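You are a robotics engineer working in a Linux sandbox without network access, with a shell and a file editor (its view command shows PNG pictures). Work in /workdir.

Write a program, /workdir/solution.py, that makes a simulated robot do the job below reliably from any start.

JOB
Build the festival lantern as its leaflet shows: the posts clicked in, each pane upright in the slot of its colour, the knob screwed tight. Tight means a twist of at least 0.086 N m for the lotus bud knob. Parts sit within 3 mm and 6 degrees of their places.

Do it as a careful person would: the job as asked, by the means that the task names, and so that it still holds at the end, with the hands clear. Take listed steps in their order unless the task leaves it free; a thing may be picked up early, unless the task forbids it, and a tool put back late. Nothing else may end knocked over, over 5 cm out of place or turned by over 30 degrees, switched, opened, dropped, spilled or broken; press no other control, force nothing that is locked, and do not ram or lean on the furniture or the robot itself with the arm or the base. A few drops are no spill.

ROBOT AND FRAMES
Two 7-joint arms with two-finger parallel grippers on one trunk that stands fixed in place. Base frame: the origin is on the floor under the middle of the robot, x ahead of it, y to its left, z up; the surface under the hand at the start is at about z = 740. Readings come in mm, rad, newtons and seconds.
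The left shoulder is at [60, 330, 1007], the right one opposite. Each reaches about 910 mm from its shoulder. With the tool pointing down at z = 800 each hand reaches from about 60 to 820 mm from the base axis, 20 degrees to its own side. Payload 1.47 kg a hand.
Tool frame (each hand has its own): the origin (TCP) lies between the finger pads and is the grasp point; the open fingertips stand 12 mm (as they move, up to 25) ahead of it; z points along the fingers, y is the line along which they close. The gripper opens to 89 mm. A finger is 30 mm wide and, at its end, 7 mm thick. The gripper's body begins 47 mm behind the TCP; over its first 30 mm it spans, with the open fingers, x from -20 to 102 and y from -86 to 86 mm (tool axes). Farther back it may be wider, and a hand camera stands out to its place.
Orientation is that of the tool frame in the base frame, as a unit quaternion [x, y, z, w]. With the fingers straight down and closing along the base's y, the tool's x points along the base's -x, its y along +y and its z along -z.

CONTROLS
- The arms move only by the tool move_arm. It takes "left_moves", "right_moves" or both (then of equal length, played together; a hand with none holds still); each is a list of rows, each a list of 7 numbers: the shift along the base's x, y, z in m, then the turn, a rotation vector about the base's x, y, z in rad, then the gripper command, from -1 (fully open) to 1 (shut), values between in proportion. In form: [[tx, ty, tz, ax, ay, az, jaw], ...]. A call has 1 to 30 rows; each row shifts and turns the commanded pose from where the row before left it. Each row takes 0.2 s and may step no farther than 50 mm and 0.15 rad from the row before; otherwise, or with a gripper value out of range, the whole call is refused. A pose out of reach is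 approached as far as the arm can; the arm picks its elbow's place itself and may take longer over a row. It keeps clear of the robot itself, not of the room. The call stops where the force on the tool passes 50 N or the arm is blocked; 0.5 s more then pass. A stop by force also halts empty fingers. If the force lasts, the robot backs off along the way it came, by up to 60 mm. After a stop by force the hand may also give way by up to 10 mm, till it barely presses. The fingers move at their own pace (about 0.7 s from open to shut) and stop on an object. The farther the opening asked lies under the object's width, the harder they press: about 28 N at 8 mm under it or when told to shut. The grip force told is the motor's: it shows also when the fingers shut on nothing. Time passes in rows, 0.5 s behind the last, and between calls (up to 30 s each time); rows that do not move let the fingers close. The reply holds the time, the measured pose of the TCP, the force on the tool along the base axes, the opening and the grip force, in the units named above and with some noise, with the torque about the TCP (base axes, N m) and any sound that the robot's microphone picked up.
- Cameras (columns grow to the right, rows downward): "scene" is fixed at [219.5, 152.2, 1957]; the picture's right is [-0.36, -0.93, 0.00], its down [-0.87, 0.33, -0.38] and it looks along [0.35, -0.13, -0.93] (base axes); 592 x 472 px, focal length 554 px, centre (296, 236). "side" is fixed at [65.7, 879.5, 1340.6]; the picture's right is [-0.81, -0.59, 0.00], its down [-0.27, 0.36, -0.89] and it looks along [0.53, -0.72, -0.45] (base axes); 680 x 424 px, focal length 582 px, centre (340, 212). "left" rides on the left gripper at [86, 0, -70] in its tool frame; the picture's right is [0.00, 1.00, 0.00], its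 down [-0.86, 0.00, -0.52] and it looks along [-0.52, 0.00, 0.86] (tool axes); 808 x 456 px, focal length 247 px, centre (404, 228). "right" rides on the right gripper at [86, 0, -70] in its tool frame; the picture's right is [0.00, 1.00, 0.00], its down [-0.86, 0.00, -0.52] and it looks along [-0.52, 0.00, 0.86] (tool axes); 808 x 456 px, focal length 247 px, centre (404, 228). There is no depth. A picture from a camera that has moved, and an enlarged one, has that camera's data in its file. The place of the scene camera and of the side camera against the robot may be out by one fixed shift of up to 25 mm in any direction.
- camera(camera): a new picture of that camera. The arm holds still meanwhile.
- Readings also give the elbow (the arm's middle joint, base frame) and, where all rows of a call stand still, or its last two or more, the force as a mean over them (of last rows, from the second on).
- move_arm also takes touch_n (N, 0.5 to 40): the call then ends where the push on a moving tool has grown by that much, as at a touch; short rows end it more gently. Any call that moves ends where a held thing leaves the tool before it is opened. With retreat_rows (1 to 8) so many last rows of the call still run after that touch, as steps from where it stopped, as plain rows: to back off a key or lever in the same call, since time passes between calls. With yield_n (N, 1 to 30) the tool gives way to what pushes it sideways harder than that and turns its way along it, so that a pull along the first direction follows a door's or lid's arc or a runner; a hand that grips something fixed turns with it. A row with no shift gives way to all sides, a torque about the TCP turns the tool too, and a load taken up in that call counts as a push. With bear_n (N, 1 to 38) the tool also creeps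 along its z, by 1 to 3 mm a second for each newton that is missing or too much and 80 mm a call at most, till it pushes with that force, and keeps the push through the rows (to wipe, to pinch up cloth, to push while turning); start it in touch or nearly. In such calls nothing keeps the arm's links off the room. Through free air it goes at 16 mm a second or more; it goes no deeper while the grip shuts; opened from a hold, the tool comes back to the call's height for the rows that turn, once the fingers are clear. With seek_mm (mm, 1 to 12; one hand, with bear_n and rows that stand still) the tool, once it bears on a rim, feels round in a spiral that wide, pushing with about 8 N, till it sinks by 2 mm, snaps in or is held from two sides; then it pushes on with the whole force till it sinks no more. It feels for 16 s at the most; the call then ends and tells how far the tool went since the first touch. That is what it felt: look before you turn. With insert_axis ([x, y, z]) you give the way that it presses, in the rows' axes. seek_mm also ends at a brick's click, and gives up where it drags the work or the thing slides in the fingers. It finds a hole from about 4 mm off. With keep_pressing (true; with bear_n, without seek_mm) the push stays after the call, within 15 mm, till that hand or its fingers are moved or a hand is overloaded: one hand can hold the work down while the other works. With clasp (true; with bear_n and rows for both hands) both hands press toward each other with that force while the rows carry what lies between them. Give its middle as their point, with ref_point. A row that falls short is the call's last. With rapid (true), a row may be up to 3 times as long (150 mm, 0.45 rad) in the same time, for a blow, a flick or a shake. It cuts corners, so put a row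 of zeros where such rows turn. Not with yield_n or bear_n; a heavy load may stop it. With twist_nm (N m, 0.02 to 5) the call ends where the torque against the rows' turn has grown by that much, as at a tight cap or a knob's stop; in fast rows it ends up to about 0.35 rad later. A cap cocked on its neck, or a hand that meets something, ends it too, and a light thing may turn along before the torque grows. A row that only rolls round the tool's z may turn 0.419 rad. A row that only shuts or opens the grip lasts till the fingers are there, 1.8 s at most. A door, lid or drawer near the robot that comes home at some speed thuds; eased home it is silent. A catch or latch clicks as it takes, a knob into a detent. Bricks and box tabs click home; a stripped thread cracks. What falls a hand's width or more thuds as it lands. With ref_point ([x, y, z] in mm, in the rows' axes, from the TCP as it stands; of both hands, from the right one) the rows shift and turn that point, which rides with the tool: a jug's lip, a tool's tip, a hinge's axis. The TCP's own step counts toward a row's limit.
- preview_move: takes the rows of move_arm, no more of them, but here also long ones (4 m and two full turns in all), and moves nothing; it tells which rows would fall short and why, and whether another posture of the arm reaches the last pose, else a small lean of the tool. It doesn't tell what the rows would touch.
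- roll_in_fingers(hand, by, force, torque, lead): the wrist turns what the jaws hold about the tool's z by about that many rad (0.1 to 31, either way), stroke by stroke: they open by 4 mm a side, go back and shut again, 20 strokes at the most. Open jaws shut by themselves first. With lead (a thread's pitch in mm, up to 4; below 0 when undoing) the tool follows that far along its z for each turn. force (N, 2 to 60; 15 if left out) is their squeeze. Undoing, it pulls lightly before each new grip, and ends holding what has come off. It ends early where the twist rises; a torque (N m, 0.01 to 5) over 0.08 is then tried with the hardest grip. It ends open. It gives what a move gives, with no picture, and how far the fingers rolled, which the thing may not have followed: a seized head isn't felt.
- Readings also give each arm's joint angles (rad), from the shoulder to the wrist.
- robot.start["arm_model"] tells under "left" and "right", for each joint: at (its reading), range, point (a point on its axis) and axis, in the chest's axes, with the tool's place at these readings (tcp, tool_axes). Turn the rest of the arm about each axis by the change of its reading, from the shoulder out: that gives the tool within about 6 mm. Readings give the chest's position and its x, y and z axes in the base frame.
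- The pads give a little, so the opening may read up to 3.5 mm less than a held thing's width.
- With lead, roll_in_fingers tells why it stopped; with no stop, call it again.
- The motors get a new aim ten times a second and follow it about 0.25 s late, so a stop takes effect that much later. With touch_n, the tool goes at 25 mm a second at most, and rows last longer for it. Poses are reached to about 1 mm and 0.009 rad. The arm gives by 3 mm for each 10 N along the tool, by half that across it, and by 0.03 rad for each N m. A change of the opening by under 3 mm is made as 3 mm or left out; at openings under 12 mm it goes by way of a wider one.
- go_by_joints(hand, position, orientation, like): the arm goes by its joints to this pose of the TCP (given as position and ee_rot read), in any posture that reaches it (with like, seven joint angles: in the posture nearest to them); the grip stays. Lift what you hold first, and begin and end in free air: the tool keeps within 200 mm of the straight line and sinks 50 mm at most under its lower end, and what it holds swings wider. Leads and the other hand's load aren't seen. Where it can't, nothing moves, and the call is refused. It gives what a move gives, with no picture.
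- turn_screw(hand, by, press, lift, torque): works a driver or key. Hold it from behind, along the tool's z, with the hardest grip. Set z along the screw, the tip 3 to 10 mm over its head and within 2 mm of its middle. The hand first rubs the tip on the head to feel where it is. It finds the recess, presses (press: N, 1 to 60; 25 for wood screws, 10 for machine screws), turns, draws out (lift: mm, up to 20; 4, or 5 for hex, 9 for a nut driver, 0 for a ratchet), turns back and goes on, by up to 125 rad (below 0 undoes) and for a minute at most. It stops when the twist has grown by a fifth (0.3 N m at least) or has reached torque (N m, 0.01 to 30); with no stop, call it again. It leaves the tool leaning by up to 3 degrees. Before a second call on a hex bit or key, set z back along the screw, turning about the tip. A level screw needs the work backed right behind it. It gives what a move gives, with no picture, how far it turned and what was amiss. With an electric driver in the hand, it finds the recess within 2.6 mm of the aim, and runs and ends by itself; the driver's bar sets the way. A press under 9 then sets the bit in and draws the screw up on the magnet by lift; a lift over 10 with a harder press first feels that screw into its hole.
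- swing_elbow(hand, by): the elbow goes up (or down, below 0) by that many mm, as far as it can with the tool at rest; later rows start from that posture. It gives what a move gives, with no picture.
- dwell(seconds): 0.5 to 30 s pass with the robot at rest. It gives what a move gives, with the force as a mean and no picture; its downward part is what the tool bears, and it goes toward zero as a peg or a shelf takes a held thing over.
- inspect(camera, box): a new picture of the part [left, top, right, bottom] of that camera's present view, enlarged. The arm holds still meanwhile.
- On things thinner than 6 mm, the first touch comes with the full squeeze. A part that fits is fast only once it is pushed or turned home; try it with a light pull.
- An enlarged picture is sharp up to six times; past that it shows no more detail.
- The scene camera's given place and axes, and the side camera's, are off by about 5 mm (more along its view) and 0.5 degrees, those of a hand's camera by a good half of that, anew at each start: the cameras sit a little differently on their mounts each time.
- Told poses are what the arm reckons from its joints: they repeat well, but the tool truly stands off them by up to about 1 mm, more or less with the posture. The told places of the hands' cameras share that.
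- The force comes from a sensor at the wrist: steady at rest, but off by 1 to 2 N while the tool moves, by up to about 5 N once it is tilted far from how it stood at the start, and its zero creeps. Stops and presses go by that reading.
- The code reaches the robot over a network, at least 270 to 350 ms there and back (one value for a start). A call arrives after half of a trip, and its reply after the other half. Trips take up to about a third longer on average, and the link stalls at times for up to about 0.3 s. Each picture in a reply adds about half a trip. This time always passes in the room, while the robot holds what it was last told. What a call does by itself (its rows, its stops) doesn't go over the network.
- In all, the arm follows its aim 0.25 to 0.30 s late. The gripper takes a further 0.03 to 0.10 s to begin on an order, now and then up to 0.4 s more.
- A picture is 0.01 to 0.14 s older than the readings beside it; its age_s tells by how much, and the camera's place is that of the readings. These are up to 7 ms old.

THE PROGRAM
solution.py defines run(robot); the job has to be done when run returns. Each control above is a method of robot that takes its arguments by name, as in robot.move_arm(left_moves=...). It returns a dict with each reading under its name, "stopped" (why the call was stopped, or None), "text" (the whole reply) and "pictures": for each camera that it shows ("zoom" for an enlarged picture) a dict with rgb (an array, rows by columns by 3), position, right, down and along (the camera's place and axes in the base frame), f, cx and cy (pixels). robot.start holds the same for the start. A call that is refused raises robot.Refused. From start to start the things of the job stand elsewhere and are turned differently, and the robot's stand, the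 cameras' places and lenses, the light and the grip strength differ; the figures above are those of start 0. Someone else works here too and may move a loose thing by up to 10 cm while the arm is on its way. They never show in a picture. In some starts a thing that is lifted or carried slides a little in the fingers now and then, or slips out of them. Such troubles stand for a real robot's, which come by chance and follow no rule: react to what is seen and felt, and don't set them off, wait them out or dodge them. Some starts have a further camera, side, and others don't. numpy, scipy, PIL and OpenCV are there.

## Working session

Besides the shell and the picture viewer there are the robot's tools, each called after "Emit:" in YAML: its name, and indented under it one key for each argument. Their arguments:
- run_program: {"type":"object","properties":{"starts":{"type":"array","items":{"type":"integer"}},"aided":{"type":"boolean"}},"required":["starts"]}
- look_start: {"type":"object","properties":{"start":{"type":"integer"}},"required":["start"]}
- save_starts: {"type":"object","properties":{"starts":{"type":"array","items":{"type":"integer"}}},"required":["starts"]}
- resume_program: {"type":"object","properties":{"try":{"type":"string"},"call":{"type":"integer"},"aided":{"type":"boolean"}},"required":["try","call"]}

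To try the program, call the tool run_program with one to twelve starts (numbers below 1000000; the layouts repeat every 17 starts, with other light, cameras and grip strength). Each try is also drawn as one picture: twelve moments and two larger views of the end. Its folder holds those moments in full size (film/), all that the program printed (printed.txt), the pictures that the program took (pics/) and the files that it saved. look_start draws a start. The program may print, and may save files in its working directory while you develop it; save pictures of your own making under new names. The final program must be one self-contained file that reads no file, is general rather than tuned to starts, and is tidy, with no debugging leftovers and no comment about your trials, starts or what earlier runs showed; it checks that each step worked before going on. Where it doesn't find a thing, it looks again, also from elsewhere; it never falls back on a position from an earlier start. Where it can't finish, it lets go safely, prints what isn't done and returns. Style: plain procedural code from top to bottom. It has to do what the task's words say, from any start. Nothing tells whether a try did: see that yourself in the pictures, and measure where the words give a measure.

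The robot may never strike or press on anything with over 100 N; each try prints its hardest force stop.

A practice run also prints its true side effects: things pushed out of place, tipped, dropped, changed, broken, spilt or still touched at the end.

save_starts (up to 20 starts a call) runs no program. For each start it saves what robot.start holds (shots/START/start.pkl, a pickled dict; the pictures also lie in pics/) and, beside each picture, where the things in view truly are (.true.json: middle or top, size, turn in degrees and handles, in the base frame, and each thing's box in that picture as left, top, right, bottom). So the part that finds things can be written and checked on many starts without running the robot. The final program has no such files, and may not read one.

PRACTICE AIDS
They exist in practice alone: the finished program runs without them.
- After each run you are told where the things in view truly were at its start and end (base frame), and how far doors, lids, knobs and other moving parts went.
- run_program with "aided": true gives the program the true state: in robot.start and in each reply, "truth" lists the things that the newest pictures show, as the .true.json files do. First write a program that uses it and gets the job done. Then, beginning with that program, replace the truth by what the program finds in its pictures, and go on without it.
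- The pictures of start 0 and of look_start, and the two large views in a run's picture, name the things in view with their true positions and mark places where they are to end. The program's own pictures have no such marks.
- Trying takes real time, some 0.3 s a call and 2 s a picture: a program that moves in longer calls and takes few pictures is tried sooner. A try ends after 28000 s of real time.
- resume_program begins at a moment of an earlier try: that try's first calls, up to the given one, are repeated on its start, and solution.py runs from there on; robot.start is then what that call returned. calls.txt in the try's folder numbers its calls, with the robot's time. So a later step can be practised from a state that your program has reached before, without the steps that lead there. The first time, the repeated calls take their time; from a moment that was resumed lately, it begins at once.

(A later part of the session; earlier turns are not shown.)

```bash
cd /workdir && cat src/50_find.py src/55_survey.py
```

```text
# ---------------------------------------------------------------- finding things

def lying(height, tilt):
    """A pose on the table with z nearly along x."""
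    return vec(0, 0, TABLE + height), turn(vec(0, math.pi / 2 + tilt * DEG, 0))


def resting_poses(kind):
    """The ways in which a thing may rest on the table."""
    standing = vec(0, 0, TABLE), LEVEL
    return {"knob": [lying(12, -3.8), standing], "post": [lying(6, 0)],
            "lamp": [standing, lying(15, 0)], "drum": [standing, lying(27, 0)],
            "pane": [(vec(0, 0, TABLE + 2.5), lying(0, 0)[1] @ spin(math.pi / 2))],
            }.get(kind, [standing])


def place_middle(thing, pose, spot):
    """Puts the thing at the pose, shifted till its middle is over the spot."""
    middle = carry(pose, thing["shape"]["middle"])
    set_pose(thing, shifted(pose, vec(spot[0] - middle[0], spot[1] - middle[1], 0)))


def at_rest(thing, pose):
    """The nearest pose to this one in which the thing rests on the table."""
    rest = max(resting_poses(thing["kind"]), key=lambda rest: -abs(rest[1][2, 2] - pose[1][2, 2]))
    up = pose[1][2]
    if is_upright(rest):
        level = UP
    elif thing["shape"]["fold"]:
        level = np.sign(up[1]) * vec(0, 1, 0)
    else:
        level = unit(up * (1, 1, 0)) * math.sqrt(1 - rest[1][2, 2] ** 2) + rest[1][2, 2] * UP
    return vec(*pose[0][:2], rest[0][2]), pose[1] @ align(level, up)


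def unexplained(view, things):
    """The view with the arms, the known things and all beyond the table painted over as wood."""
    table = project(view, grid(range(210, 1091, 20), range(-670, 671, 20), [TABLE]))
    bare = np.zeros(view["rgb"].shape[:2], np.uint8)
    cv2.fillConvexPoly(bare, cv2.convexHull(table.clip(-9999, 9999).astype(np.int32)), 1)
    around = unit(grid(*[(-1, -0.4, 0.4, 1)] * 3))
    for cloud in ([skin_of([thing]) for thing in known_things(things)]
                  + [ball[:3] + ball[3] * around for ball in view["balls"]]):
        cloud = cloud[pixel_size(view, cloud) * view["f"] > 25]
        if len(cloud):
            hull = cv2.convexHull(project(view, cloud).round().astype(np.int32))
            cv2.fillConvexPoly(bare, hull, 0)
            cv2.polylines(bare, [hull], True, 0, 3)
    rgb = np.where(bare[..., None], view["rgb"], np.float32([130, 98, 66]))
    return dict(view, rgb=rgb, maps={}, grippers={}, balls=np.zeros((0, 4)), alone=True)


def candidates(thing, view, pose, near, reach):
    """Poses like this one, within reach of a spot, at which the view has the thing's colours."""
    shape = thing["shape"]
    step = float(np.clip(shape["radius"] / 9, 5, 20))
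    spots = grid(np.arange(220, 1080, step), np.arange(-670, 670, step), [TABLE])
    spots = spots[(norm(spots[:, :2] - near[:2]) < reach) & in_picture(view, spots)]
    if not len(spots):
        return []
    centre = spots[norm(spots - spots.mean(0)).argmin()]
    place_middle(thing, pose, centre)
    pose, middle = thing["pose"], middle_of(thing)
    rough = sweep(thing, view, spots - centre, [0 * UP], step, 30)[0]
    spots = spots[np.argsort(-rough)[:1500]]
    fold = shape["fold"] if is_upright(pose) else 1
    yaws = span(math.pi / fold, max(2 * step / shape["radius"], 0.2))[1:] if fold else [0.0]
    if thing["kind"] == "leaflet":
        yaws = span(0.8, 0.1)
    scores = sweep(thing, view, spots - centre, np.outer(yaws, UP), step / 2, 100)
    best, poses = scores.max(0), []
    while len(poses) < 3 and best.max() > max(0.12, 0.6 * scores.max()):
        k = best.argmax()
        poses.append(shifted(pivoted(pose, spin(yaws[scores[:, k].argmax()]), middle),
                             spots[k] - centre))
        best[norm(spots - spots[k]) < 0.8 * shape["radius"]] = 0
    return poses


def borne_out(things, views):
    edges, colours, count = evidence(things, views)
    return count >= 20 and edges > 0.45 and colours > 0.25 and edges + colours > 0.95


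def settle_on(thing, view, poses, reach, swing):
    """Fits a resting thing from the best of these poses; keeps that if the view bears it out."""
    members, start, scored = family(thing), thing["pose"], []
    for pose in poses:
        set_pose(thing, at_rest(thing, pose))
        scored.append((search(thing, [view], reach, swing), thing["pose"]))
    set_pose(thing, max(scored, key=lambda pair: pair[0])[1])
    fit([view], [resting(thing)])
    if not borne_out(members, [view]):
        set_pose(thing, start)
        return False
    for member in members:
        member["lost"] = False
    return True


def find(thing, view, near=ORIGIN[0], reach=2000.0):
    """Looks for a thing on all the table that the view shows, then closely at likely spots."""
    start, rests, scored = thing["pose"], resting_poses(thing["kind"]), []
    blank = unexplained(view, family(thing))
    for rest in rests:
        for pose in candidates(thing, blank, rest, near, reach):
            set_pose(thing, pose)
            scored.append((search(thing, [view], thing["shape"]["radius"] / 3, 0.2),
                           thing["pose"]))
    for score, pose in sorted(scored, key=lambda pair: -pair[0])[:3]:
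        set_pose(thing, pose)
        spot = middle_of(thing)
        close = photo(view["camera"], room_round(family(thing), 20)) if score > 0.3 else None
        poses, small = [pose], len(rests) > 1
        for rest in rests if small else []:
            place_middle(thing, rest, spot)
            poses.append(thing["pose"])
        if close and settle_on(thing, close, poses, 12 if small else 6, math.pi if small else 0.1):
            return True
    set_pose(thing, start)
    return False


def sort_colours(patches, views):
    """Gives each patch of points one of the panes' six colours."""
    costs = np.zeros((len(patches), 6))
    for row, points in zip(costs, patches):
        rgb = [sample(view["rgb"], project(view, points[in_sight(view, points, known_things())]))
               for view in views]
        tints = chroma(np.vstack(rgb))
        if len(tints):
            row += [np.percentile(colour_distance(tints, colour), 35) for colour in PANE_ORDER]
    return [PANE_ORDER[k] for k in linear_sum_assignment(costs)[1]]


# ---------------------------------------------------------------- the survey

BLOCK_HOLES = [(hole, LEVEL) for hole in grid((-40, 0, 40), (-20, 20), [5])]
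RACK_SLOTS = [(vec(0, 35 * k - 87.5, 6), LEVEL) for k in range(6)]
SOCKETS = [(corner, LEVEL) for corner in ring_of(POST_RING, PLATE)]
SLOTS = [(spin((60 * k + 30) * DEG) @ vec(SLOT_RING, 0, PLATE), spin((60 * k + 120) * DEG))
         for k in range(6)]


def fixed_cameras():
    return [camera for camera in ("scene", "side") if camera in STATE["mounts"]]


def loose_things():
    return [thing for thing in THINGS.values() if thing["host"] is None]


def list_things():
    for kind in ("leaflet", "base", "roof", "frame", "rack", "block", "drum", "lamp", "knob"):
        add_thing(kind, kind)
    for k, (hole, slot) in enumerate(zip(BLOCK_HOLES, RACK_SLOTS)):
        add_thing(f"post {k + 1}", "post", hole, "block")["station"] = holder_station("block", hole)
        add_thing(f"pane {k + 1}", "pane", slot, "rack")["station"] = holder_station("rack", slot)


def lookouts():
    """Views to search in, one after the other: the fixed cameras, then the hands from above."""
    for camera in fixed_cameras():
        yield photo(camera)
    for hand in HANDS:
        park(hand)
    for camera in fixed_cameras():
        yield photo(camera)
    for hand in HANDS:
        for x, y in ((480, 120), (640, 120), (640, 400), (400, 400)):
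            if travel(hand, (vec(x, SIDE[hand] * y, 1090), tool_axes(0, 0.5))):
                yield photo(hand)
        park(hand)


def find_lost():
    """Searches for all that is lost, from one place after another."""
    views = lookouts()
    while any(thing["lost"] for thing in loose_things()):
        view = next(views, None)
        if view is None:
            return False
        for thing in loose_things():
            if thing["lost"]:
                find(thing, view)
    return True


def share_in_sight(view, things):
    """How much of what the view could show of the things is not hidden by anything else."""
    clear = dict(view, grippers={}, balls=np.zeros((0, 4)), alone=True)
    return len(edges_in_sight(view, things, 9999)[0]) / max(
        len(edges_in_sight(clear, things, 9999)[0]), 1) * in_picture(view, skin_of(things)).mean()


def refresh(reach=5.0, least=5.0):
    """Checks in the scene camera that the loose things in sight still are where they were."""
    view = photo("scene")
    for thing in loose_things():
        if thing["lost"] or share_in_sight(view, family(thing)) < 0.7:
            continue
        before = thing["pose"]
        if not settle_on(thing, view, [before], reach, 0.03):
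            find(thing, view, middle_of(thing), 140)
        if norm(thing["pose"][0] - before[0]) < least:
            set_pose(thing, before)


def sight_base(camera):
    """The base's pose as a camera shows it, free in every way, with the weights of that pose."""
    base = THINGS["base"]
    start, view = base["pose"], photo(camera, room_round([base], 30))
    if view is None or share_in_sight(view, [base]) < 0.4:
        return []
    search(base, [view], 35, 0.1)
    found, best, sighting = base["pose"], 0.0, []
    for depth in span(8 if camera in HANDS else 24, 4 if camera in HANDS else 12):
        set_pose(base, shifted(found, depth * unit(found[0] - view["told"][0])))
        spread = fit([view], [(base, base["pose"][0], freedom([15] * 3, [1.0] * 3))],
                     (3, 2.5, 1.5, 1.0, 0.7, 0.7, 0.7))
        spread += np.linalg.inv(freedom([0.4] * 3, [0.1] * 3))
        share = evidence([base], [view])[0]
        if share > best and borne_out([base], [view]):
            best, sighting = share, [(view, compose(invert(eye_of(view)), base["pose"]),
                                      np.linalg.cholesky(np.linalg.inv(spread)).T)]
    set_pose(base, start)
    return sighting


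def solve_mounts(sightings):
    """Sets how each camera really sits, so that all sightings agree on one base on the table."""
    cameras, base = list(STATE["mounts"]), THINGS["base"]
    slack = np.concatenate([[3 if camera in HANDS else 15] * 3 + [0.4 * DEG] * 3
                            for camera in cameras])

    def unpack(numbers):
        mounts = {camera: (six[:3], turn(six[3:]))
                  for camera, six in zip(cameras, (numbers[3:] * slack).reshape(-1, 6))}
        return (vec(*numbers[:2], TABLE), spin(numbers[2] * DEG)), mounts

    def misfits(numbers):
        (position, axes), mounts = unpack(numbers)
        rows = [numbers[3:]]
        for view, seen, weights in sightings:
            pose = compose(compose(view["told"], mounts[view["camera"]]), seen)
            rows.append(weights @ np.r_[pose[0] - position, turn_of(pose[1] @ axes.T)])
        return np.concatenate(rows)

    first = np.r_[base["pose"][0][:2], heading(base["pose"][1][:, 0]) / DEG, 0 * slack]
    solution = least_squares(misfits, first, loss="soft_l1", f_scale=2)
    if (np.abs(solution.fun[len(slack):]).reshape(-1, 6).max(1) > 5).sum() > 2:
        return False
    pose, STATE["mounts"] = unpack(solution.x)
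    shift = (pose[0] - base["pose"][0]) * (1, 1, 0)
    for thing in loose_things():
        set_pose(thing, shifted(thing["pose"], shift))
    set_pose(base, pose)
    return True


def calibrate():
    """Looks at the base with every camera, the hands' from several sides, to learn their mounts."""
    sightings = [sighting for camera in fixed_cameras() for sighting in sight_base(camera)]
    for hand in HANDS:
        toward = (THINGS["base"]["pose"][0] - shoulder(hand)) * (1, 1, 0)
        bearing, count = heading(toward), len(sightings)
        for lean, roll, height in ((0.1, 1.3, 205), (0.7, 0, 190), (0.1, -1.3, 205), (0, 0, 190)):
            spot = shoulder(hand) + unit(toward) * min(norm(toward) - 15, 640 + 120 * lean)
            axes = tool_axes(bearing, lean) @ spin(roll)
            if travel(hand, (vec(*spot[:2], TABLE + height), axes)):
                sightings += sight_base(hand)
        park(hand)
        if len(sightings) < count + 3:
            return False
    return solve_mounts(sightings)


def read_colours():
    """Tells the panes' colours, and the colours of the base's slots."""
    panes, rack, base = of_kind("pane"), THINGS["rack"], THINGS["base"]
    views = [photo(camera, room_round(panes, 10)) for camera in fixed_cameras()]
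    views = [view for view in views if view]
    settle_on(rack, views[0], [rack["pose"]], 8, 0.03)
    for pane in panes:
        find_lean(pane, views[:1])
    fit(views, [in_holder(pane) for pane in panes], (4, 2.5, 1.5, 1.0))
    bar = grid(range(-26, 27, 2), (-1, 0, 1), [118])
    for pane, colour in zip(panes, sort_colours([carry(p["pose"], bar) for p in panes], views)):
        pane["colour"] = colour
    view = photo("scene", room_round([base], 10))
    fit([view], [resting(base)])
    rails = grid(range(-24, 25, 2), (-5.2, 5.2), [11.8])
    patches = [carry(compose(base["pose"], slot), rails) for slot in SLOTS]
    STATE["slots"] = dict(zip(sort_colours(patches, [view]), SLOTS))


def in_holder(thing):
    """A part that stands in a hole or slot with some play, as fit takes it."""
    along = 2.5 if thing["kind"] == "pane" else 0.7
    lean = (1.5, 0.3, 1.2) if thing["kind"] == "pane" else (2, 2, 0.01)
    return thing, thing["pose"][0], freedom([along, 0.7, 0.3], lean, thing["pose"][1])


def find_lean(pane, views):
    """Sets a pane's foot on the middle line of its slot and leans it as the views show it best."""
    foot, axes = seat_pose(pane["station"])
    along = np.clip((pane["pose"][0] - foot) @ axes[:, 0], -9, 9)
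    foot, axes = foot + along * axes[:, 0], axes @ spin(0 if axes[:, 0] @ pane["pose"][1][:, 0] > 0
                                                        else math.pi)
    set_pose(pane, (foot, axes))
    turns = np.outer(span(8 * DEG, 0.5 * DEG), axes[:, 0])
    scores = sum(sweep(pane, view, np.zeros((1, 3)), turns, 1.0, 200, 250) for view in views)
    set_pose(pane, (foot, turn(turns[scores.argmax()]) @ axes))


def lean_of(thing):
    return math.acos(min(thing["pose"][1][2, 2], 1))


def survey():
    """Finds everything and learns how the cameras sit."""
    list_things()
    for _ in range(3):
        if not find_lost():
            return False
        if calibrate():
            refresh(12, 0)
            read_colours()
            return True
        for thing in THINGS.values():
            thing["lost"] = True
    return False
```

```bash
cd /workdir && cat src/60_move.py src/70_plan.py
```

```text
# ---------------------------------------------------------------- moving

def is_gripped(hand, grip):
    """Whether the fingers press on something about as wide as the grip has it."""
    width = STATE[hand + "_width"]
    return STATE[hand + "_grasp_force"] > 3 and max(grip["width"] - 5, 1) < width < grip["width"] + 4


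def note(reply):
    """Takes in a reply's readings; what a hand holds goes along with it, unless it slipped out."""
    STATE.update({key: value for key, value in reply.items() if key != "pictures"})
    for hand in HANDS:
        for thing in riders(hand):
            set_pose(thing, compose(tool_pose(hand), thing["in hand"]))
            if not is_gripped(hand, thing["grip"]):
                thing.update(host=None, lost=True)


def force_on(hand):
    return vec(*STATE[hand + "_contact_force"])


def play(hand, poses, **options):
    """Leads the hand's aim through the poses, a row for each. False if it was stopped."""
    jaw = float(np.clip(1 - 2 * STATE["opening"][hand] / OPEN, -1, 1))
    for first in range(0, len(poses), 30):
        rows = []
        for position, axes in poses[first:first + 30]:
            aim = STATE["aim"][hand]
            rows.append([*((position - aim[0]) / 1000).tolist(),
                         *turn_of(axes @ aim[1].T).round(6).tolist(), jaw])
            STATE["aim"][hand] = position, axes
        note(STATE["robot"].move_arm(**{hand + "_moves": rows}, **options))
        if STATE["stopped"]:
            STATE["aim"][hand] = tool_pose(hand)
            return False
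    return True


def stand_still(hand, rows=1, **options):
    return play(hand, [STATE["aim"][hand]] * rows, **options)


def set_opening(hand, width):
    STATE["opening"][hand] = width
    stand_still(hand)


def straight(start, end, step=40.0):
    """Poses along the straight way between two poses that are turned much alike."""
    rotation = turn_of(end[1] @ start[1].T)
    count = int(max(norm(end[0] - start[0]) / step, norm(rotation) / 0.12)) + 1
    return [(start[0] + t * (end[0] - start[0]), turn(t * rotation) @ start[1])
            for t in np.arange(1, count + 1) / count]


def swept(hand, start, end, step):
    """Poses between any two; the tool's lean and roll change apart, so the wrist never flips."""
    before, after = (np.hstack([pose[0], *split_axes(hand, pose)]) for pose in (start, end))
    change = after - before
    angle = abs(change[3] + change[7]) + norm(change[4:7]) * (1 + 0.5 * abs(change[3]))
    count = int(max(norm(change[:3]), 330 * angle, 165 * abs(change[7])) / step) + 1
    return [(p[:3], spin(p[3]) @ turn(p[4:7]) @ tool_axes(p[7]))
            for p in before + np.outer(np.arange(1, count + 1) / count, change)]


def go(hand, goal, **options):
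    """A short straight move, steered by where the hand really is."""
    now, aim = tool_pose(hand), STATE["aim"][hand]
    end = aim[0] + goal[0] - now[0], goal[1] @ now[1].T @ aim[1]
    return play(hand, straight(aim, end), **options)


def off_goal(hand, goal):
    """How far the hand is from a pose, with its turn taken at an arm of 100 mm."""
    now = tool_pose(hand)
    return max(norm(now[0] - goal[0]), 100 * norm(turn_of(now[1] @ goal[1].T)))


def eased(hand, goal):
    """A goal drawn a little toward the hand: the joints stick, so full corrections overshoot."""
    error = goal[0] - tool_pose(hand)[0]
    return shifted(goal, -np.clip(0.6 * error, -0.35, 0.35))


def go_exactly(hand, goal, within=0.8, **options):
    for _ in range(3):
        if off_goal(hand, goal) > within and not go(hand, eased(hand, goal), **options):
            return False
    return off_goal(hand, goal) < 3


def clearances(hand, tree, poses, width, load):
    """The room round hand, arm and load at each pose; far below zero where it is out of reach."""
    joints, strain = postures(hand, poses)
    if strain.max() > 1.03:
        return np.full(len(poses), -99.0)
    gaps = arm_gaps(tree, hand, joints)
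    for k, pose in enumerate(poses):
        gaps[k] = min(gaps[k], hand_gap(tree, pose, width), *table_gaps(pose, width))
        if len(load):
            points = carry(pose, load)
            gaps[k] = min(gaps[k], load_gap(tree, points), points[:, 2].min() - TABLE)
    return gaps


def raised(hand, pose, height, by_leaning):
    """The pose lifted to a height and, to stay in reach there, drawn in or leant outward."""
    pose = shifted(pose, max(height - pose[0][2], 0) * UP)
    outward = spin(split_axes(hand, pose)[0]) @ vec(1, 0, 0)
    options = [(pose[0], turn(0.08 * k * np.cross(outward, UP)) @ pose[1]) if by_leaning
               else shifted(pose, -15 * k * outward) for k in range(12)]
    return options[np.argmin(np.maximum(postures(hand, options)[1], 0.85))]


def plan_route(hand, goal):
    """The poses to pass on a clear way to the goal, the lowest such way; None without one."""
    start = tool_pose(hand)
    held = [member for thing in riders(hand) for member in family(thing)]
    load = carry(invert(start), skin_of(held))
    load, tree = load[thinned(len(load), 500)], obstacles(hand, held)
    width = STATE[hand + "_width"] if held else STATE["opening"][hand]
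    at_ends = [max(clearances(hand, tree, [pose], width, load)[0], 1) for pose in (start, goal)]
    lowest, best = min(start[0][2], goal[0][2]), (0.0, None)
    for height, by_leaning in [(0, False), *itertools.product(range(860, 1200, 45), (False, True))]:
        if 0 < height < lowest + 15:
            continue
        stops = [raised(hand, pose, height, by_leaning) for pose in (start, goal) if height]
        stops = [start, *stops, goal]
        poses = [pose for a, b in zip(stops, stops[1:]) for pose in swept(hand, a, b, 14)]
        positions = np.array([pose[0] for pose in poses])
        wanted = np.min([0.75 * gap + 0.12 * norm(positions - end[0])
                         for gap, end in zip(at_ends, (start, goal))], axis=0).clip(max=22)
        share = (clearances(hand, tree, poses, width, load) / wanted).min()
        if share >= 1:
            return stops[1:]
        best = max(best, (share, stops[1:]), key=lambda pair: pair[0])
    return best[1] if best[0] > 0.4 else None


def travel(hand, goal):
    """Takes the hand to a pose by a clear way. False if it did not get there."""
    stops = plan_route(hand, goal)
    if stops is None:
        return False
    poses = []
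    for start, end in zip([STATE["aim"][hand]] + stops, stops):
        poses += swept(hand, start, end, 40) + [end]
    if not play(hand, poses):
        return False
    if off_goal(hand, goal) > 4:
        STATE["aim"][hand] = tool_pose(hand)
    return go_exactly(hand, goal, 1.5)


def parking_pose(hand):
    return vec(330, SIDE[hand] * 570, 1070), tool_axes(SIDE[hand] * 0.7)


def park(hand):
    """Takes the hand out of the way of the other and of the cameras."""
    return off_goal(hand, parking_pose(hand)) < 10 or travel(hand, parking_pose(hand))


def go_by_joints(hand, goal):
    """Brings the arm to a pose in free air in the elbow-up posture that the plans count on."""
    like = postures(hand, [goal])[0][0]
    try:
        note(STATE["robot"].go_by_joints(
            hand=hand, position=goal[0].tolist(), like=like.tolist(),
            orientation=Rotation.from_matrix(goal[1]).as_quat().tolist()))
    except STATE["robot"].Refused:
        return False
    STATE["aim"][hand] = tool_pose(hand)
    return off_goal(hand, goal) < 10


def take_stock(robot):
    """Sets up the state from the robot's start."""
    STATE.clear()
    THINGS.clear()
    draw_shapes()
    note(robot.start)
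    read_arm_model(robot.start)
    STATE.update({"robot": robot, "gains": {}, "opening": dict.fromkeys(HANDS, OPEN),
                  "aim": {hand: tool_pose(hand) for hand in HANDS},
                  "mounts": dict.fromkeys(robot.start["pictures"], ORIGIN)})
    STATE["first views"] = {camera: make_view(camera, picture)
                            for camera, picture in robot.start["pictures"].items()}


# ---------------------------------------------------------------- choosing grips

BACK = 65.0   # how far behind its grip the hand waits and looks

# A round part's width, the height to hold it at, the lowest that the fingers may come, and the
# angles between tool and part's axis; below zero the camera is on the side of the part's foot.
ROUND_GRIPS = {
    "lamp": (30, 22, 10.5, (45, 35, 55, 65, 75, 90)),
    "drum": (54, 27, 4, (0, 20, 35, 50, 62, 72, 90)),
    "post": (12, 115, 60, (0, 15, 30, 45, 90)),
    "frame": (32, 18, 9, (0, 15, 30, 45)),
    "roof": (36, 36, 30.5, (0, 15, 30, 45)),
}
# The knob's grips: tilt, depth and place aside on the pads. With the second and third it can be
# taken where it lies and put down standing.
KNOB_GRIPS = ((0, 14, 0), (-30, 7, -7), (60, 6, 5), (90, 10, 0), (-90, 10, 0),
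              (-60, 6, -5), (-120, 6, 5), (120, 6, -5), (-150, 7, 7))


def make_grip(point, yaw, tilt, deep, aside, width, cost):
    """A grip that has a point of the thing on the pads, so deep behind their ends and so aside."""
    axes = tool_axes(yaw * DEG, tilt * DEG)
    return {"pose": (point - axes @ vec(aside, 0, fingertip(width) - deep), axes), "tilt": tilt,
            "width": width, "opening": min(width + (12 if width < 10 else 18), OPEN), "cost": cost}


def grips_of(kind):
    """The ways to hold a kind of thing, in its own frame, the surest first."""
    grips = []
    if kind == "base":
        for tilt in (0, 30, -30, 45, -45):
            lowest = PLATE + 3 + 15 * math.sin(abs(tilt) * DEG)
            point = carry(SLOTS[0], vec(0, 0, lowest - PLATE))
            grips.append(make_grip(point, 120, tilt, 0, 0, 14.8, abs(tilt) / 100))
    elif kind == "pane":
        for tilt in (0, 15, -15, 30, -30):
            grips.append(make_grip(vec(0, 0, 106), 0, tilt, 17, 0, 5, abs(tilt) / 40))
        grips.append(dict(make_grip(vec(0, 0, 109), 0, 0, 8, 0, 5, 0.9), opening=12.3))
        for tilt, deep in ((20, 15), (35, 15), (50, 15), (65, 12), (90, 1.5)):
            grips.append(make_grip(vec(0, 0, 98), 90, tilt, deep, 0, 59, 0.6 + tilt / 100))
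    elif kind == "knob":
        for k, (tilt, deep, aside) in enumerate(KNOB_GRIPS):
            grips.append(make_grip(20 * UP, 0, tilt, deep, aside, 26.6, 0.1 * k))
    else:
        width, height, lowest, tilts = ROUND_GRIPS[kind]
        for tilt, yaw in itertools.product(tilts, (0, 20, 40) if SHAPES[kind]["fold"] else (0,)):
            for deep in (22,) if tilt < 40 else (22, 13) if tilt < 90 else (min(width / 2 - 1.5, 20),):
                floor = lowest + deep * math.cos(tilt * DEG) + 15 * math.sin(tilt * DEG)
                grips.append(make_grip(max(height, floor) * UP, yaw, tilt, deep, 0, width,
                                       0.15 * tilts.index(tilt) + 5 / deep))
    return sorted(grips, key=lambda grip: grip["cost"])


def backed(tool, distance=BACK):
    return shifted(tool, -distance * tool[1][:, 2])


def best_stance(hand, tree, thing, pose, rise, grip, angles=None):
    """The easiest way to have this grip on a thing at a pose, which may be any of those that look
    alike: its cost and that turn of the thing. There must be room to rise and to back off."""
    fold, tools = thing["shape"]["fold"] or 24, []
    for angle in angles or np.arange(fold) * 2 * math.pi / fold:
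        tool = compose((pose[0], pose[1] @ spin(angle)), grip["pose"])
        tips, body = table_gaps(tool, grip["width"])
        if tips > 0.3 and body > 8 and tool[1][2, 2] < 0.1 \
                and norm(carry(tool, vec(0, 0, -247)) - shoulder(hand)) < 735:
            _, lean, roll = split_axes(hand, tool)
            cost = 0.15 * abs(roll) + 0.8 * abs(lean[0]) + 1.5 * max(lean[1], 0)
            if lean[1] < 0.65 and abs(lean[0]) < 1.0:
                tools.append((cost, angle, [tool, shifted(tool, rise * UP), backed(tool)]))
    if not tools:
        return math.inf, 0.0
    joints, strain = postures(hand, [pose for _, _, poses in tools for pose in poses])
    strain, best = strain.reshape(-1, 3).max(1), (math.inf, 0.0)
    costs = np.array([cost for cost, _, _ in tools]) + 1.5 * strain ** 3
    for k in np.argsort(costs):
        if strain[k] > 1 or costs[k] >= best[0]:
            continue
        tool, risen, behind_it = tools[k][2]
        arm = arm_gaps(tree, hand, joints[3 * k:3 * k + 3]).min()
        gap = hand_gap(tree, tool, grip["opening"]) if arm > 4 else 0
        if gap > 1.5:
            gap = min(gap, hand_gap(tree, risen, grip["width"]) if rise else gap,
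                      *(hand_gap(tree, backed(tool, back), grip["opening"]) for back in (30, BACK)))
        if gap > 1.5:
            cost = costs[k] + 0.12 * max(8 - gap, 0) + 0.05 * max(25 - arm, 0)
            best = min(best, (cost, tools[k][1]))
    return best


def best_hop(thing, start, end, known):
    """The cheapest hand and grip that serve at two stations: (cost, hand, grip, turn, turn)."""
    best = (math.inf,)
    for (g, grip), hand in itertools.product(enumerate(grips_of(thing["kind"])), HANDS):
        cost, turns = grip["cost"] + 0.8 * thing["failures"].count((hand, grip["cost"])), []
        for station in (start, end):
            key = id(station), hand, g
            if cost >= best[0] or abs(grip["tilt"]) > station["steepest"]:
                break
            if hand not in known:
                known[hand] = obstacles(hand, family(thing), parked=True)
            if key not in known:
                known[key] = best_stance(hand, known[hand], thing, seat_pose(station),
                                         station["rise"], grip)
            cost += known[key][0]
            turns.append(known[key][1])
        if len(turns) == 2 and cost < best[0]:
            best = cost, hand, grip, *turns
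    return best


def free_spot(hand, thing):
    """A clear spot of the table in easy reach of the hand, away from where the lantern grows."""
    skin = skin_of(known_things(family(thing)))
    spots = grid(range(290, 700, 15), range(-600, 601, 15))
    room = cKDTree(skin[:, :2]).query(spots)[0] - thing["shape"]["radius"]
    room = np.minimum(room, norm(spots - SITE[:2]) - 150 - thing["shape"]["radius"])
    return spots[(room.clip(max=110) - 0.4 * np.abs(norm(spots - shoulder(hand)[:2]) - 470)
                  - 0.1 * np.abs(spots[:, 1] - shoulder(hand)[1])).argmax()]


def make_station(host, seat, entry, rise, size, short=1.5, foot=0.0, steepest=180):
    """A seat on a host. A part meets it at the height entry and is clear of all at rise. Its own
    mouth is foot over its origin; size is half the joint's width. A touch that comes short of the
    seat by less than short counts as being in. steepest limits the tilt of the grip."""
    return {"host": host, "seat": seat, "entry": entry, "rise": rise, "size": size, "foot": foot,
            "mouth": entry + foot, "short": short, "steepest": steepest}


def holder_station(holder, seat):
    return make_station(holder, seat, 16.5, 28, 42 if holder == "rack" else 20, 2.0)


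def seat_pose(station):
    if station["host"] is None:
        return station["seat"]
    return compose(THINGS[station["host"]]["pose"], station["seat"])


def way_stations(thing):
    """Places where a thing may be put down, to be taken again by another grip."""
    if thing["kind"] in ("pane", "post"):
        holder, seats = ("rack", RACK_SLOTS) if thing["kind"] == "pane" else ("block", BLOCK_HOLES)
        taken = [rider["pose"][0] for rider in riders(holder)]
        return [holder_station(holder, seat) for seat in seats
                if all(norm(carry(THINGS[holder]["pose"], seat[0]) - p) > 15 for p in taken)]
    stations = []
    for hand in HANDS:
        spot = free_spot(hand, thing)
        bearing = heading(spot - shoulder(hand)[:2])
        for position, axes in resting_poses(thing["kind"]):
            for yaw in (0,) if is_upright((position, axes)) else (bearing, bearing + math.pi):
                pose = vec(*spot, position[2]), spin(yaw) @ axes
                stations.append(make_station(None, pose, 0, 15, 0, 6.0))
    return stations


def plan_move(thing, goals):
    """The first hop of the cheapest way to one of the goals: (station, hand, grip, turn, turn)."""
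    here, known = make_station(None, thing["pose"], 0, rise_of(thing), 0), {}

    def onward(start, hops):
        """The cost of the best way on from a station in so many hops, with its first hop."""
        best = math.inf, None
        for station in goals if hops == 1 else stations:
            cost, *hop = best_hop(thing, start, station, known)
            if hops > 1 and cost < best[0]:
                cost += 1.5 + onward(station, hops - 1)[0]
            if cost < best[0]:
                best = cost, (station, *hop)
        return best

    best = onward(here, 1)
    if best[0] > 4:
        stations = way_stations(thing)
        best = min(best, onward(here, 2), key=lambda way: way[0])
        if best[0] > 7:
            best = min(best, onward(here, 3), key=lambda way: way[0])
    return best[1]


def plan_slide(thing, spot):
    """The hand, grip and turn with which a thing is best slid to a spot, unturned."""
    best, way = (math.inf, None, None, 0.0), straight(thing["pose"], (spot, thing["pose"][1]), 70)
    for hand in HANDS:
        tree = obstacles(hand, family(thing), parked=True)
        whole = obstacles(hand, parked=True)
        for grip, angle in itertools.product(grips_of(thing["kind"]), np.arange(6) * 60 * DEG):
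            cost = grip["cost"] + best_stance(hand, whole, thing, thing["pose"], 0, grip, [angle])[0]
            if cost < best[0]:
                cost += max(best_stance(hand, tree, thing, pose, 0, grip, [angle])[0] for pose in way)
            if cost < best[0]:
                best = cost, hand, grip, angle
    return best[1:]


def rise_of(thing):
    """How far a thing must be drawn straight up to be free."""
    return thing["station"]["rise"] if thing["host"] else 12
```

```bash
cd /workdir && cat src/80_handle.py src/90_job.py
```

```text
# ---------------------------------------------------------------- taking things

def root_of(thing):
    """The thing on the table that carries this one, or the thing itself."""
    return thing if thing["host"] not in THINGS else root_of(THINGS[thing["host"]])


def find_again(root, hand, view):
    """Fits a loose thing in a close view; if it is not there, looks for it round about."""
    if view is not None and settle_on(root, view, [root["pose"]], 10, 0.08):
        return True
    for camera in (hand, *fixed_cameras()):
        if find(root, photo(camera), middle_of(root), 150):
            return True
    for member in family(root):
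        member["lost"] = True
    return False


def look_at(thing, hand):
    """Measures a thing from the hand that waits by it. False if it is no longer about there."""
    root, before = root_of(thing), middle_of(thing)
    view = photo(hand, room_round([thing], 20 if root is thing else 45))
    if not find_again(root, hand, view) or view is None or norm(middle_of(thing) - before) > 12:
        return False
    for pane in riders(root["name"]) if thing["kind"] == "pane" else []:
        if pane["kind"] == "pane" and norm(pane["pose"][0] - thing["pose"][0]) < 45:
            find_lean(pane, [view])
    if root is not thing:
        fit([view], [in_holder(thing)], (3, 2, 1.5, 1.0, 0.7))
    return borne_out([thing], [view])


def centred(pose, thing, grip):
    """A thing's pose in the tool frame after the fingers have shut on it."""
    point = carry(pose, carry(grip["pose"], vec(0, 0, 12)))
    closing = pose[1] @ grip["pose"][1][:, 1]
    if thing["kind"] in ("pane", "base"):
        rotation = align(closing, vec(0, 1, 0))
    else:
        rotation = align(pose[1][:, 2], unit(pose[1][:, 2] * (1, 0, 1)))
    return shifted(pivoted(pose, rotation, point), -point[1] * vec(0, 1, 0))


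def let_go(hand, opening):
    """Opens the fingers and draws them back."""
    for thing in riders(hand):
        thing["host"] = None
    if STATE[hand + "_width"] < 8:
        set_opening(hand, 12.3)   # a pane that starts to tip falls back from the fingers
    set_opening(hand, opening)
    return go(hand, backed(tool_pose(hand)))


def grasp(thing, hand, grip, angle):
    """Goes to a thing, looks at it and shuts the fingers on it. False if they hold nothing."""
    on_thing = compose((vec(0, 0, 0), spin(angle)), grip["pose"])
    STATE["opening"][hand] = grip["opening"]
    if not (park(other_hand(hand)) and travel(hand, backed(compose(thing["pose"], on_thing)))
            and look_at(thing, hand)):
        return False
    tool = compose(thing["pose"], on_thing)
    if hand_gap(obstacles(hand, family(thing)), tool, grip["opening"]) < 0.7:
        return False
    free = force_on(hand)
    if go_exactly(hand, backed(tool, BACK - 5), 1.5) and go(hand, tool, touch_n=5) \
            and go_exactly(hand, tool, touch_n=5) and norm(force_on(hand) - free) < 4:
        set_opening(hand, max(grip["width"] - (3 if thing["kind"] == "drum" else 9), 0))
        if is_gripped(hand, grip):
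            planned = thing["pose"][0], thing["pose"][1] @ spin(angle)
            in_hand = centred(compose(invert(tool_pose(hand)), planned), thing, grip)
            thing.update({"host": hand, "grip": grip,
                          "in hand": (in_hand[0], in_hand[1] @ spin(-angle))})
            return True
    let_go(hand, grip["opening"])
    return False


def take(thing, hand, grip, angle):
    """Grasps a thing and draws it straight out of where it stands."""
    rise = rise_of(thing)
    if not grasp(thing, hand, grip, angle):
        return False
    go(hand, shifted(tool_pose(hand), rise * UP), touch_n=15)
    return thing["host"] == hand


# ---------------------------------------------------------------- watching a joint

def height_over(thing, station):
    return thing["pose"][0][2] - seat_pose(station)[0][2]


def joint_of(station):
    """Points that enclose the place where a thing meets its seat."""
    reach = (-station["size"], station["size"])
    return seat_pose(station)[0] + grid(reach, reach, (-8, 8)) + station["mouth"] * UP


def watch(hand, thing, station):
    """Takes the free hand to where its camera best shows the held thing go into its seat.

    The holding hand's camera can't tell well how the thing lies between the pads."""
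    seat, held = seat_pose(station)[0], tool_pose(thing["host"])
    cloud, height = obstacles(hand).data, height_over(thing, station)
    tree = cKDTree(np.vstack([cloud, cloud - height * UP, cloud + BACK * UP]))
    bearing, poses = heading(seat - shoulder(hand)), []
    for around, away, level, lean, roll in grid(span(2.0, 0.4), (230, 320), (930, 1020, 1110),
                                                (0.45, 0.85), (-1.4, 0, 1.4)):
        toward = spin(bearing + around)[:, 0]
        poses.append((vec(*(seat - away * toward)[:2], level),
                      turn(lean * np.cross(toward, UP)) @ tool_axes(bearing + roll)))
    joints, strain = postures(hand, poses)
    skin = skin_of([thing])
    skin = np.r_[skin[thinned(len(skin), 30)], joint_of(station) + height * UP]
    lens, others, ranked = lens_of(hand), known_things(family(thing)), []
    for k in np.flatnonzero((strain < 0.8) & (arm_gaps(tree, hand, joints) > 40)):
        view = lens_at(lens, poses[k])
        seen = in_sight(view, np.r_[skin, skin - height * UP], others).reshape(2, -1).mean(1)
        ray = middle_of(thing) - height * UP - view["told"][0]
        merit = seen[0] * (0.3 + seen[1]) * (0.4 + abs(unit(ray) @ held[1][:, 1]))
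        if seen[0] > 0.4:
            ranked.append((norm(ray) / 1500 + 0.3 * strain[k] ** 3 - merit, k))
    roomy = (k for _, k in sorted(ranked) if hand_gap(tree, poses[k], OPEN) > 35)
    STATE["opening"][hand] = OPEN
    return any(travel(hand, poses[k]) for k in itertools.islice(roomy, 3))


def in_fingers(thing, play):
    """A held thing, free to slide and turn on the pads, as fit takes it."""
    twist = 3 if thing["kind"] in ("frame", "roof") else 1
    return thing, pivot_of(thing), freedom(play * vec(1.5, 0.3, 1.5), play * vec(0.5, 2.5, twist),
                                           tool_pose(thing["host"])[1])


def look_at_joint(thing, station, watchers, closely):
    """Measures the held thing and what it goes into, in the same pictures."""
    hand, root = thing["host"], root_of(THINGS[station["host"]])
    views = [photo(hand), photo(hand, joint_of(station))]
    views += [photo(camera, np.r_[room_round([thing], 25), joint_of(station)])
              for camera in watchers]
    views, start = [view for view in views if view], root["pose"]
    set_pose(root, at_rest(root, start))
    if not closely:
        search(root, views[:1], 6, 0.03)
    fit(views, [in_fingers(thing, 0.35 if closely else 1), resting(root)])
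    if not all(matches(thing, view) for view in views):
        set_pose(thing, compose(tool_pose(hand), thing["in hand"]))
        search(thing, views, 20, 0.5)
        fit(views, [in_fingers(thing, 1), resting(root)])
    seen = borne_out([thing], views)
    if seen:
        thing["in hand"] = compose(invert(tool_pose(hand)), thing["pose"])
    if not borne_out(family(root), views):
        set_pose(root, start)
        find_again(root, hand, None)
        return False
    return seen


def matches(thing, view):
    """Whether a view that shows enough of a thing has its edges where they should be."""
    edges, _, count = evidence([thing], [view])
    return count < 40 or edges > 0.6


# ---------------------------------------------------------------- joining things

def tool_over(thing, station, angle, height):
    """The tool's pose that has the held thing so high over its seat."""
    position, axes = seat_pose(station)
    return compose((position + height * UP, axes @ spin(angle)), invert(thing["in hand"]))


def off_line(thing, station, goal):
    """How far aside the held thing's joint is from where it would be with the tool at the goal."""
    joint = seat_pose(station)[0] + (height_over(thing, station) + station["foot"]) * UP
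    change = compose(goal, invert(tool_pose(thing["host"])))
    twist = abs(turn_of(change[1])[2]) * station["size"] if thing["shape"]["fold"] else 0
    return norm((carry(change, joint) - joint)[:2]) + 0.5 * twist


def enter(thing, station, angle, aside):
    """Eases the held thing into the mouth of its seat in small steps, each of which also
    corrects it sideways. False if it meets the rim."""
    hand, entry = thing["host"], station["entry"]
    free, height = force_on(hand)[2], height_over(thing, station)
    for step in range(20):
        goal = shifted(tool_over(thing, station, angle, height), aside)
        waiting = 0.6 < height - entry < 3.2 and step < 10 and off_line(thing, station, goal) > 0.35
        down = 0.3 if waiting else min(2.0, max(1.3, height - entry - 2.5))
        go(hand, shifted(eased(hand, goal), -down * UP))
        if thing["host"] != hand:
            return False
        height = height_over(thing, station)
        if height < max(entry - 3, station["short"]) or force_on(hand)[2] - free > 2.5:
            break
    return height < max(entry - 2, station["short"])


def lower(thing, station):
    """Lowers the held thing till it meets something. False if that is not its seat."""
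    hand = thing["host"]
    drop, aim = height_over(thing, station) + 2.5, STATE["aim"][hand]
    play(hand, straight(aim, shifted(aim, -drop * UP), 2.0), touch_n=3)
    return thing["host"] == hand and height_over(thing, station) < station["short"]


def insert(thing, station, angle, watchers):
    """Brings the held thing down from over its seat and in. Where it meets the rim, it is
    lifted, measured again and tried a little aside."""
    hand = thing["host"]
    go_exactly(hand, tool_over(thing, station, angle, height_over(thing, station)), 1.5)
    for aside in (0 * UP, 0 * UP, *ring_of(0.8, 0, 4), *ring_of(1.4, 0, 4, first=math.pi / 4)):
        if thing["host"] != hand or not (
                go(hand, tool_over(thing, station, angle, station["entry"] + 7), touch_n=5)
                and thing["host"] == hand and look_at_joint(thing, station, watchers, True)):
            return False
        if enter(thing, station, angle, seat_pose(station)[1] @ aside) and lower(thing, station):
            return True
    return False


def put(thing, station, angle):
    """Carries the held thing to a station and lowers it in. It is still held when this ends."""
    hand = thing["host"]
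    for _ in range(3):
        grip = dict(thing["grip"], pose=invert(thing["in hand"]))
        cost, better = best_stance(hand, obstacles(hand, family(thing), parked=True), thing,
                                   seat_pose(station), station["rise"], grip)
        angle = better if cost < math.inf else angle
        if not (park(other_hand(hand)) and thing["host"] == hand
                and travel(hand, tool_over(thing, station, angle, station["rise"]))
                and thing["host"] == hand):
            return False
        if station["host"] is None:
            return lower(thing, station)
        seat = seat_pose(station)[0]
        watchers = [other_hand(hand)] if watch(other_hand(hand), thing, station) else fixed_cameras()
        if thing["host"] == hand and look_at_joint(thing, station, watchers, False) \
                and norm(seat_pose(station)[0] - seat) < 12 \
                and insert(thing, station, angle, watchers):
            return True
        if thing["host"] != hand:
            return False
        go(hand, shifted(tool_pose(hand),
                         max(station["rise"] - height_over(thing, station), 0) * UP))
        if thing["host"] != hand or THINGS[station["host"]]["lost"]:
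            return False
    return False


def press(hand):
    """Pushes the held post straight down, a little harder each time, till it clicks."""
    (position, axes), aim, free = tool_pose(hand), STATE["aim"][hand], force_on(hand)[2]
    clicked = False
    for _ in range(25):
        push = force_on(hand)[2] - free
        if clicked or push > 45.5 or not riders(hand):
            break
        down = min(4.0, (47 - push) / 1.5)
        moved = go(hand, (vec(*position[:2], tool_pose(hand)[0][2] - down), axes))
        clicked = "snap" in STATE["text"] or "click" in STATE["text"]
        if not moved:
            return clicked
    play(hand, straight(STATE["aim"][hand], (vec(*aim[0][:2], tool_pose(hand)[0][2]), aim[1])))
    return clicked


def screw(hand):
    """Turns the held knob down its thread till it is tight."""
    for _ in range(8):
        note(STATE["robot"].roll_in_fingers(hand=hand, by=31, force=15, torque=0.14, lead=1))
        STATE["aim"][hand] = tool_pose(hand)
        if "twist" in STATE["text"]:
            return True
    return False


def release(thing, station, hand):
    """Lets go of a thing at its station and checks that it stays there."""
    seat = seat_pose(station)
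    turned = heading((seat[1].T @ thing["pose"][1])[:, 0])
    let_go(hand, thing["grip"]["opening"])
    thing.update(station=station, lost=False)
    if station["host"] is None:
        set_pose(thing, at_rest(thing, thing["pose"]))
        return True
    if thing["shape"]["fold"]:
        turned -= wrap(turned, 2 * math.pi / thing["shape"]["fold"])
    set_pose(thing, (seat[0], seat[1] @ spin(turned)))
    thing["host"] = station["host"]
    return sits_right(thing, hand)


def sits_right(thing, hand):
    """Looks with both hands whether a thing sits on its seat, and keeps the pose that it has."""
    station, root = thing["station"], root_of(thing)
    views = [photo(camera, room_round([thing], 45)) for camera in (hand, other_hand(hand))]
    views = [view for view in views if view]
    if thing["kind"] == "pane":
        find_lean(thing, views)
    thing["host"] = None
    fit(views, [resting(root), in_holder(thing)])
    thing["host"] = station["host"]
    return borne_out([thing], views) and norm(thing["pose"][0] - seat_pose(station)[0]) < 2.5 \
        and (thing["kind"] == "pane" or lean_of(thing) < 4.5 * DEG)


def straighten(pane):
    """Sets a pane upright that has tipped against a rail of its slot."""
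    for _ in range(4):
        if lean_of(pane) < 1.8 * DEG:
            return True
        here = make_station(None, pane["pose"], 0, 0, 0)
        cost, *hop = best_hop(pane, here, here, {})
        if cost < math.inf and grasp(pane, *hop[:3]):
            hand, (foot, axes) = hop[0], pane["pose"]
            go_exactly(hand, pivoted(tool_pose(hand), align(axes[:, 2], UP), foot), touch_n=8)
            if pane["host"] != hand or not release(pane, pane["station"], hand):
                return False
    return lean_of(pane) < 1.8 * DEG


# ---------------------------------------------------------------- the job

def put_back(thing, start):
    """Frees the hand of a thing that could not be put where it should go."""
    hand = thing["host"]
    for station in [start] * (start["host"] is None) + way_stations(thing):
        if thing["host"] == hand and put(thing, station, 0.0):
            return release(thing, station, hand)
    return thing["host"] != hand


def bring(thing, goals, finish=None):
    """Brings a thing to one of the goals, by way of other places if it takes another grip."""
    for _ in range(10):
        refresh()
        hop = plan_move(thing, goals) if find_lost() else None
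        if hop is None:
            return False
        station, hand, grip, angle, end_angle = hop
        start = make_station(thing["host"], thing["pose"], 0, 15, 0, 6.0)
        if take(thing, hand, grip, angle) and put(thing, station, end_angle):
            done = any(station is goal for goal in goals) and (finish is None or finish(hand))
            if release(thing, station, hand) and done:
                return True
        else:
            thing["failures"].append((hand, grip["cost"]))
            if thing["host"] == hand and not put_back(thing, start):
                return False
    return False


def slide_base():
    """Draws the base along the table to where both hands reach all round it."""
    base = THINGS["base"]
    for _ in range(4):
        refresh()
        start = base["pose"][0]
        if max(norm((start - shoulder(hand))[:2]) for hand in HANDS) < 590:
            return True
        others = cKDTree(skin_of(known_things(family(base)))[:, :2])
        spots = SITE + grid(span(100, 10), span(60, 10), [0])
        way = start + np.linspace(0.2, 1, 9)[:, None, None] * (spots - start)
        room = others.query(way[..., :2])[0] - 108
        far = np.max([norm((spots - shoulder(hand))[:, :2]) for hand in HANDS], axis=0)
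        merit = (0.3 * room[-1].clip(max=50) - far.clip(min=560) - 0.1 * norm(spots - start)
                 - 1000 * (room.min(0) < min(6, others.query(start[:2])[0] - 109)))
        spot = spots[merit.argmax()]
        if norm(spot - start) < 12:
            return True
        hand, grip, angle = plan_slide(base, spot)
        if hand is None:
            return False
        if grasp(base, hand, grip, angle):
            aim = STATE["aim"][hand]
            shift = (spot - base["pose"][0]) * (1, 1, 0) + 0.5 * UP
            play(hand, straight(aim, shifted(aim, shift), 10))
            let_go(hand, grip["opening"])
            set_pose(base, at_rest(base, base["pose"]))
            look_at(base, hand)
    return False


def stand_knob():
    knob = THINGS["knob"]
    spots = [station for station in way_stations(knob) if is_upright(station["seat"])]
    return bring(knob, spots)


def build():
    """The leaflet's steps in their order. Gives what is left undone."""
    if not survey():
        return "finding the parts"
    stand_knob()
    if not bring(THINGS["lamp"], [make_station("base", (PLATE * UP, LEVEL), 7.6, 26, 28)]):
        return "the lamp"
    if not bring(THINGS["drum"], [make_station("lamp", (38 * UP, LEVEL), 18, 72, 32, 2.5, foot=38)]):
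        return "the shadow drum"
    slide_base()
    sockets = [make_station("base", socket, 13.6, 24, 20, 3.0, steepest=0) for socket in SOCKETS]
    sockets.sort(key=lambda socket: -norm(seat_pose(socket)[0] - shoulder("left")))
    for socket in sockets:
        post = min(riders("block"), key=lambda post: norm(post["pose"][0] - shoulder("left")))
        if not bring(post, [socket], press):
            return "the posts"
    for colour in PANE_ORDER:
        pane = next(pane for pane in of_kind("pane") if pane["colour"] == colour)
        slot = make_station("base", STATE["slots"][colour], 13.0, 148, 40)
        if not (bring(pane, [slot]) and straighten(pane)):
            return f"the {colour} pane"
    if not all(straighten(pane) for pane in of_kind("pane")):
        return "the panes"
    if not bring(THINGS["frame"], [make_station("base", (142 * UP, LEVEL), 12, 24, 95)]):
        return "the top frame"
    if not bring(THINGS["roof"], [make_station("frame", (4 * UP, LEVEL), 32, 72, 110, 2.5, foot=28)]):
        return "the roof"
    if not bring(THINGS["knob"], [make_station("frame", (64 * UP, LEVEL), 0, 15, 25, 1.5, steepest=0)],
                 screw):
        return "the knob"
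    return None


def run(robot):
    take_stock(robot)
    for hand in HANDS:
        go_by_joints(hand, parking_pose(hand))
    undone = build()
    print("The lantern is built." if undone is None else f"Not done: {undone} and what follows.")
```

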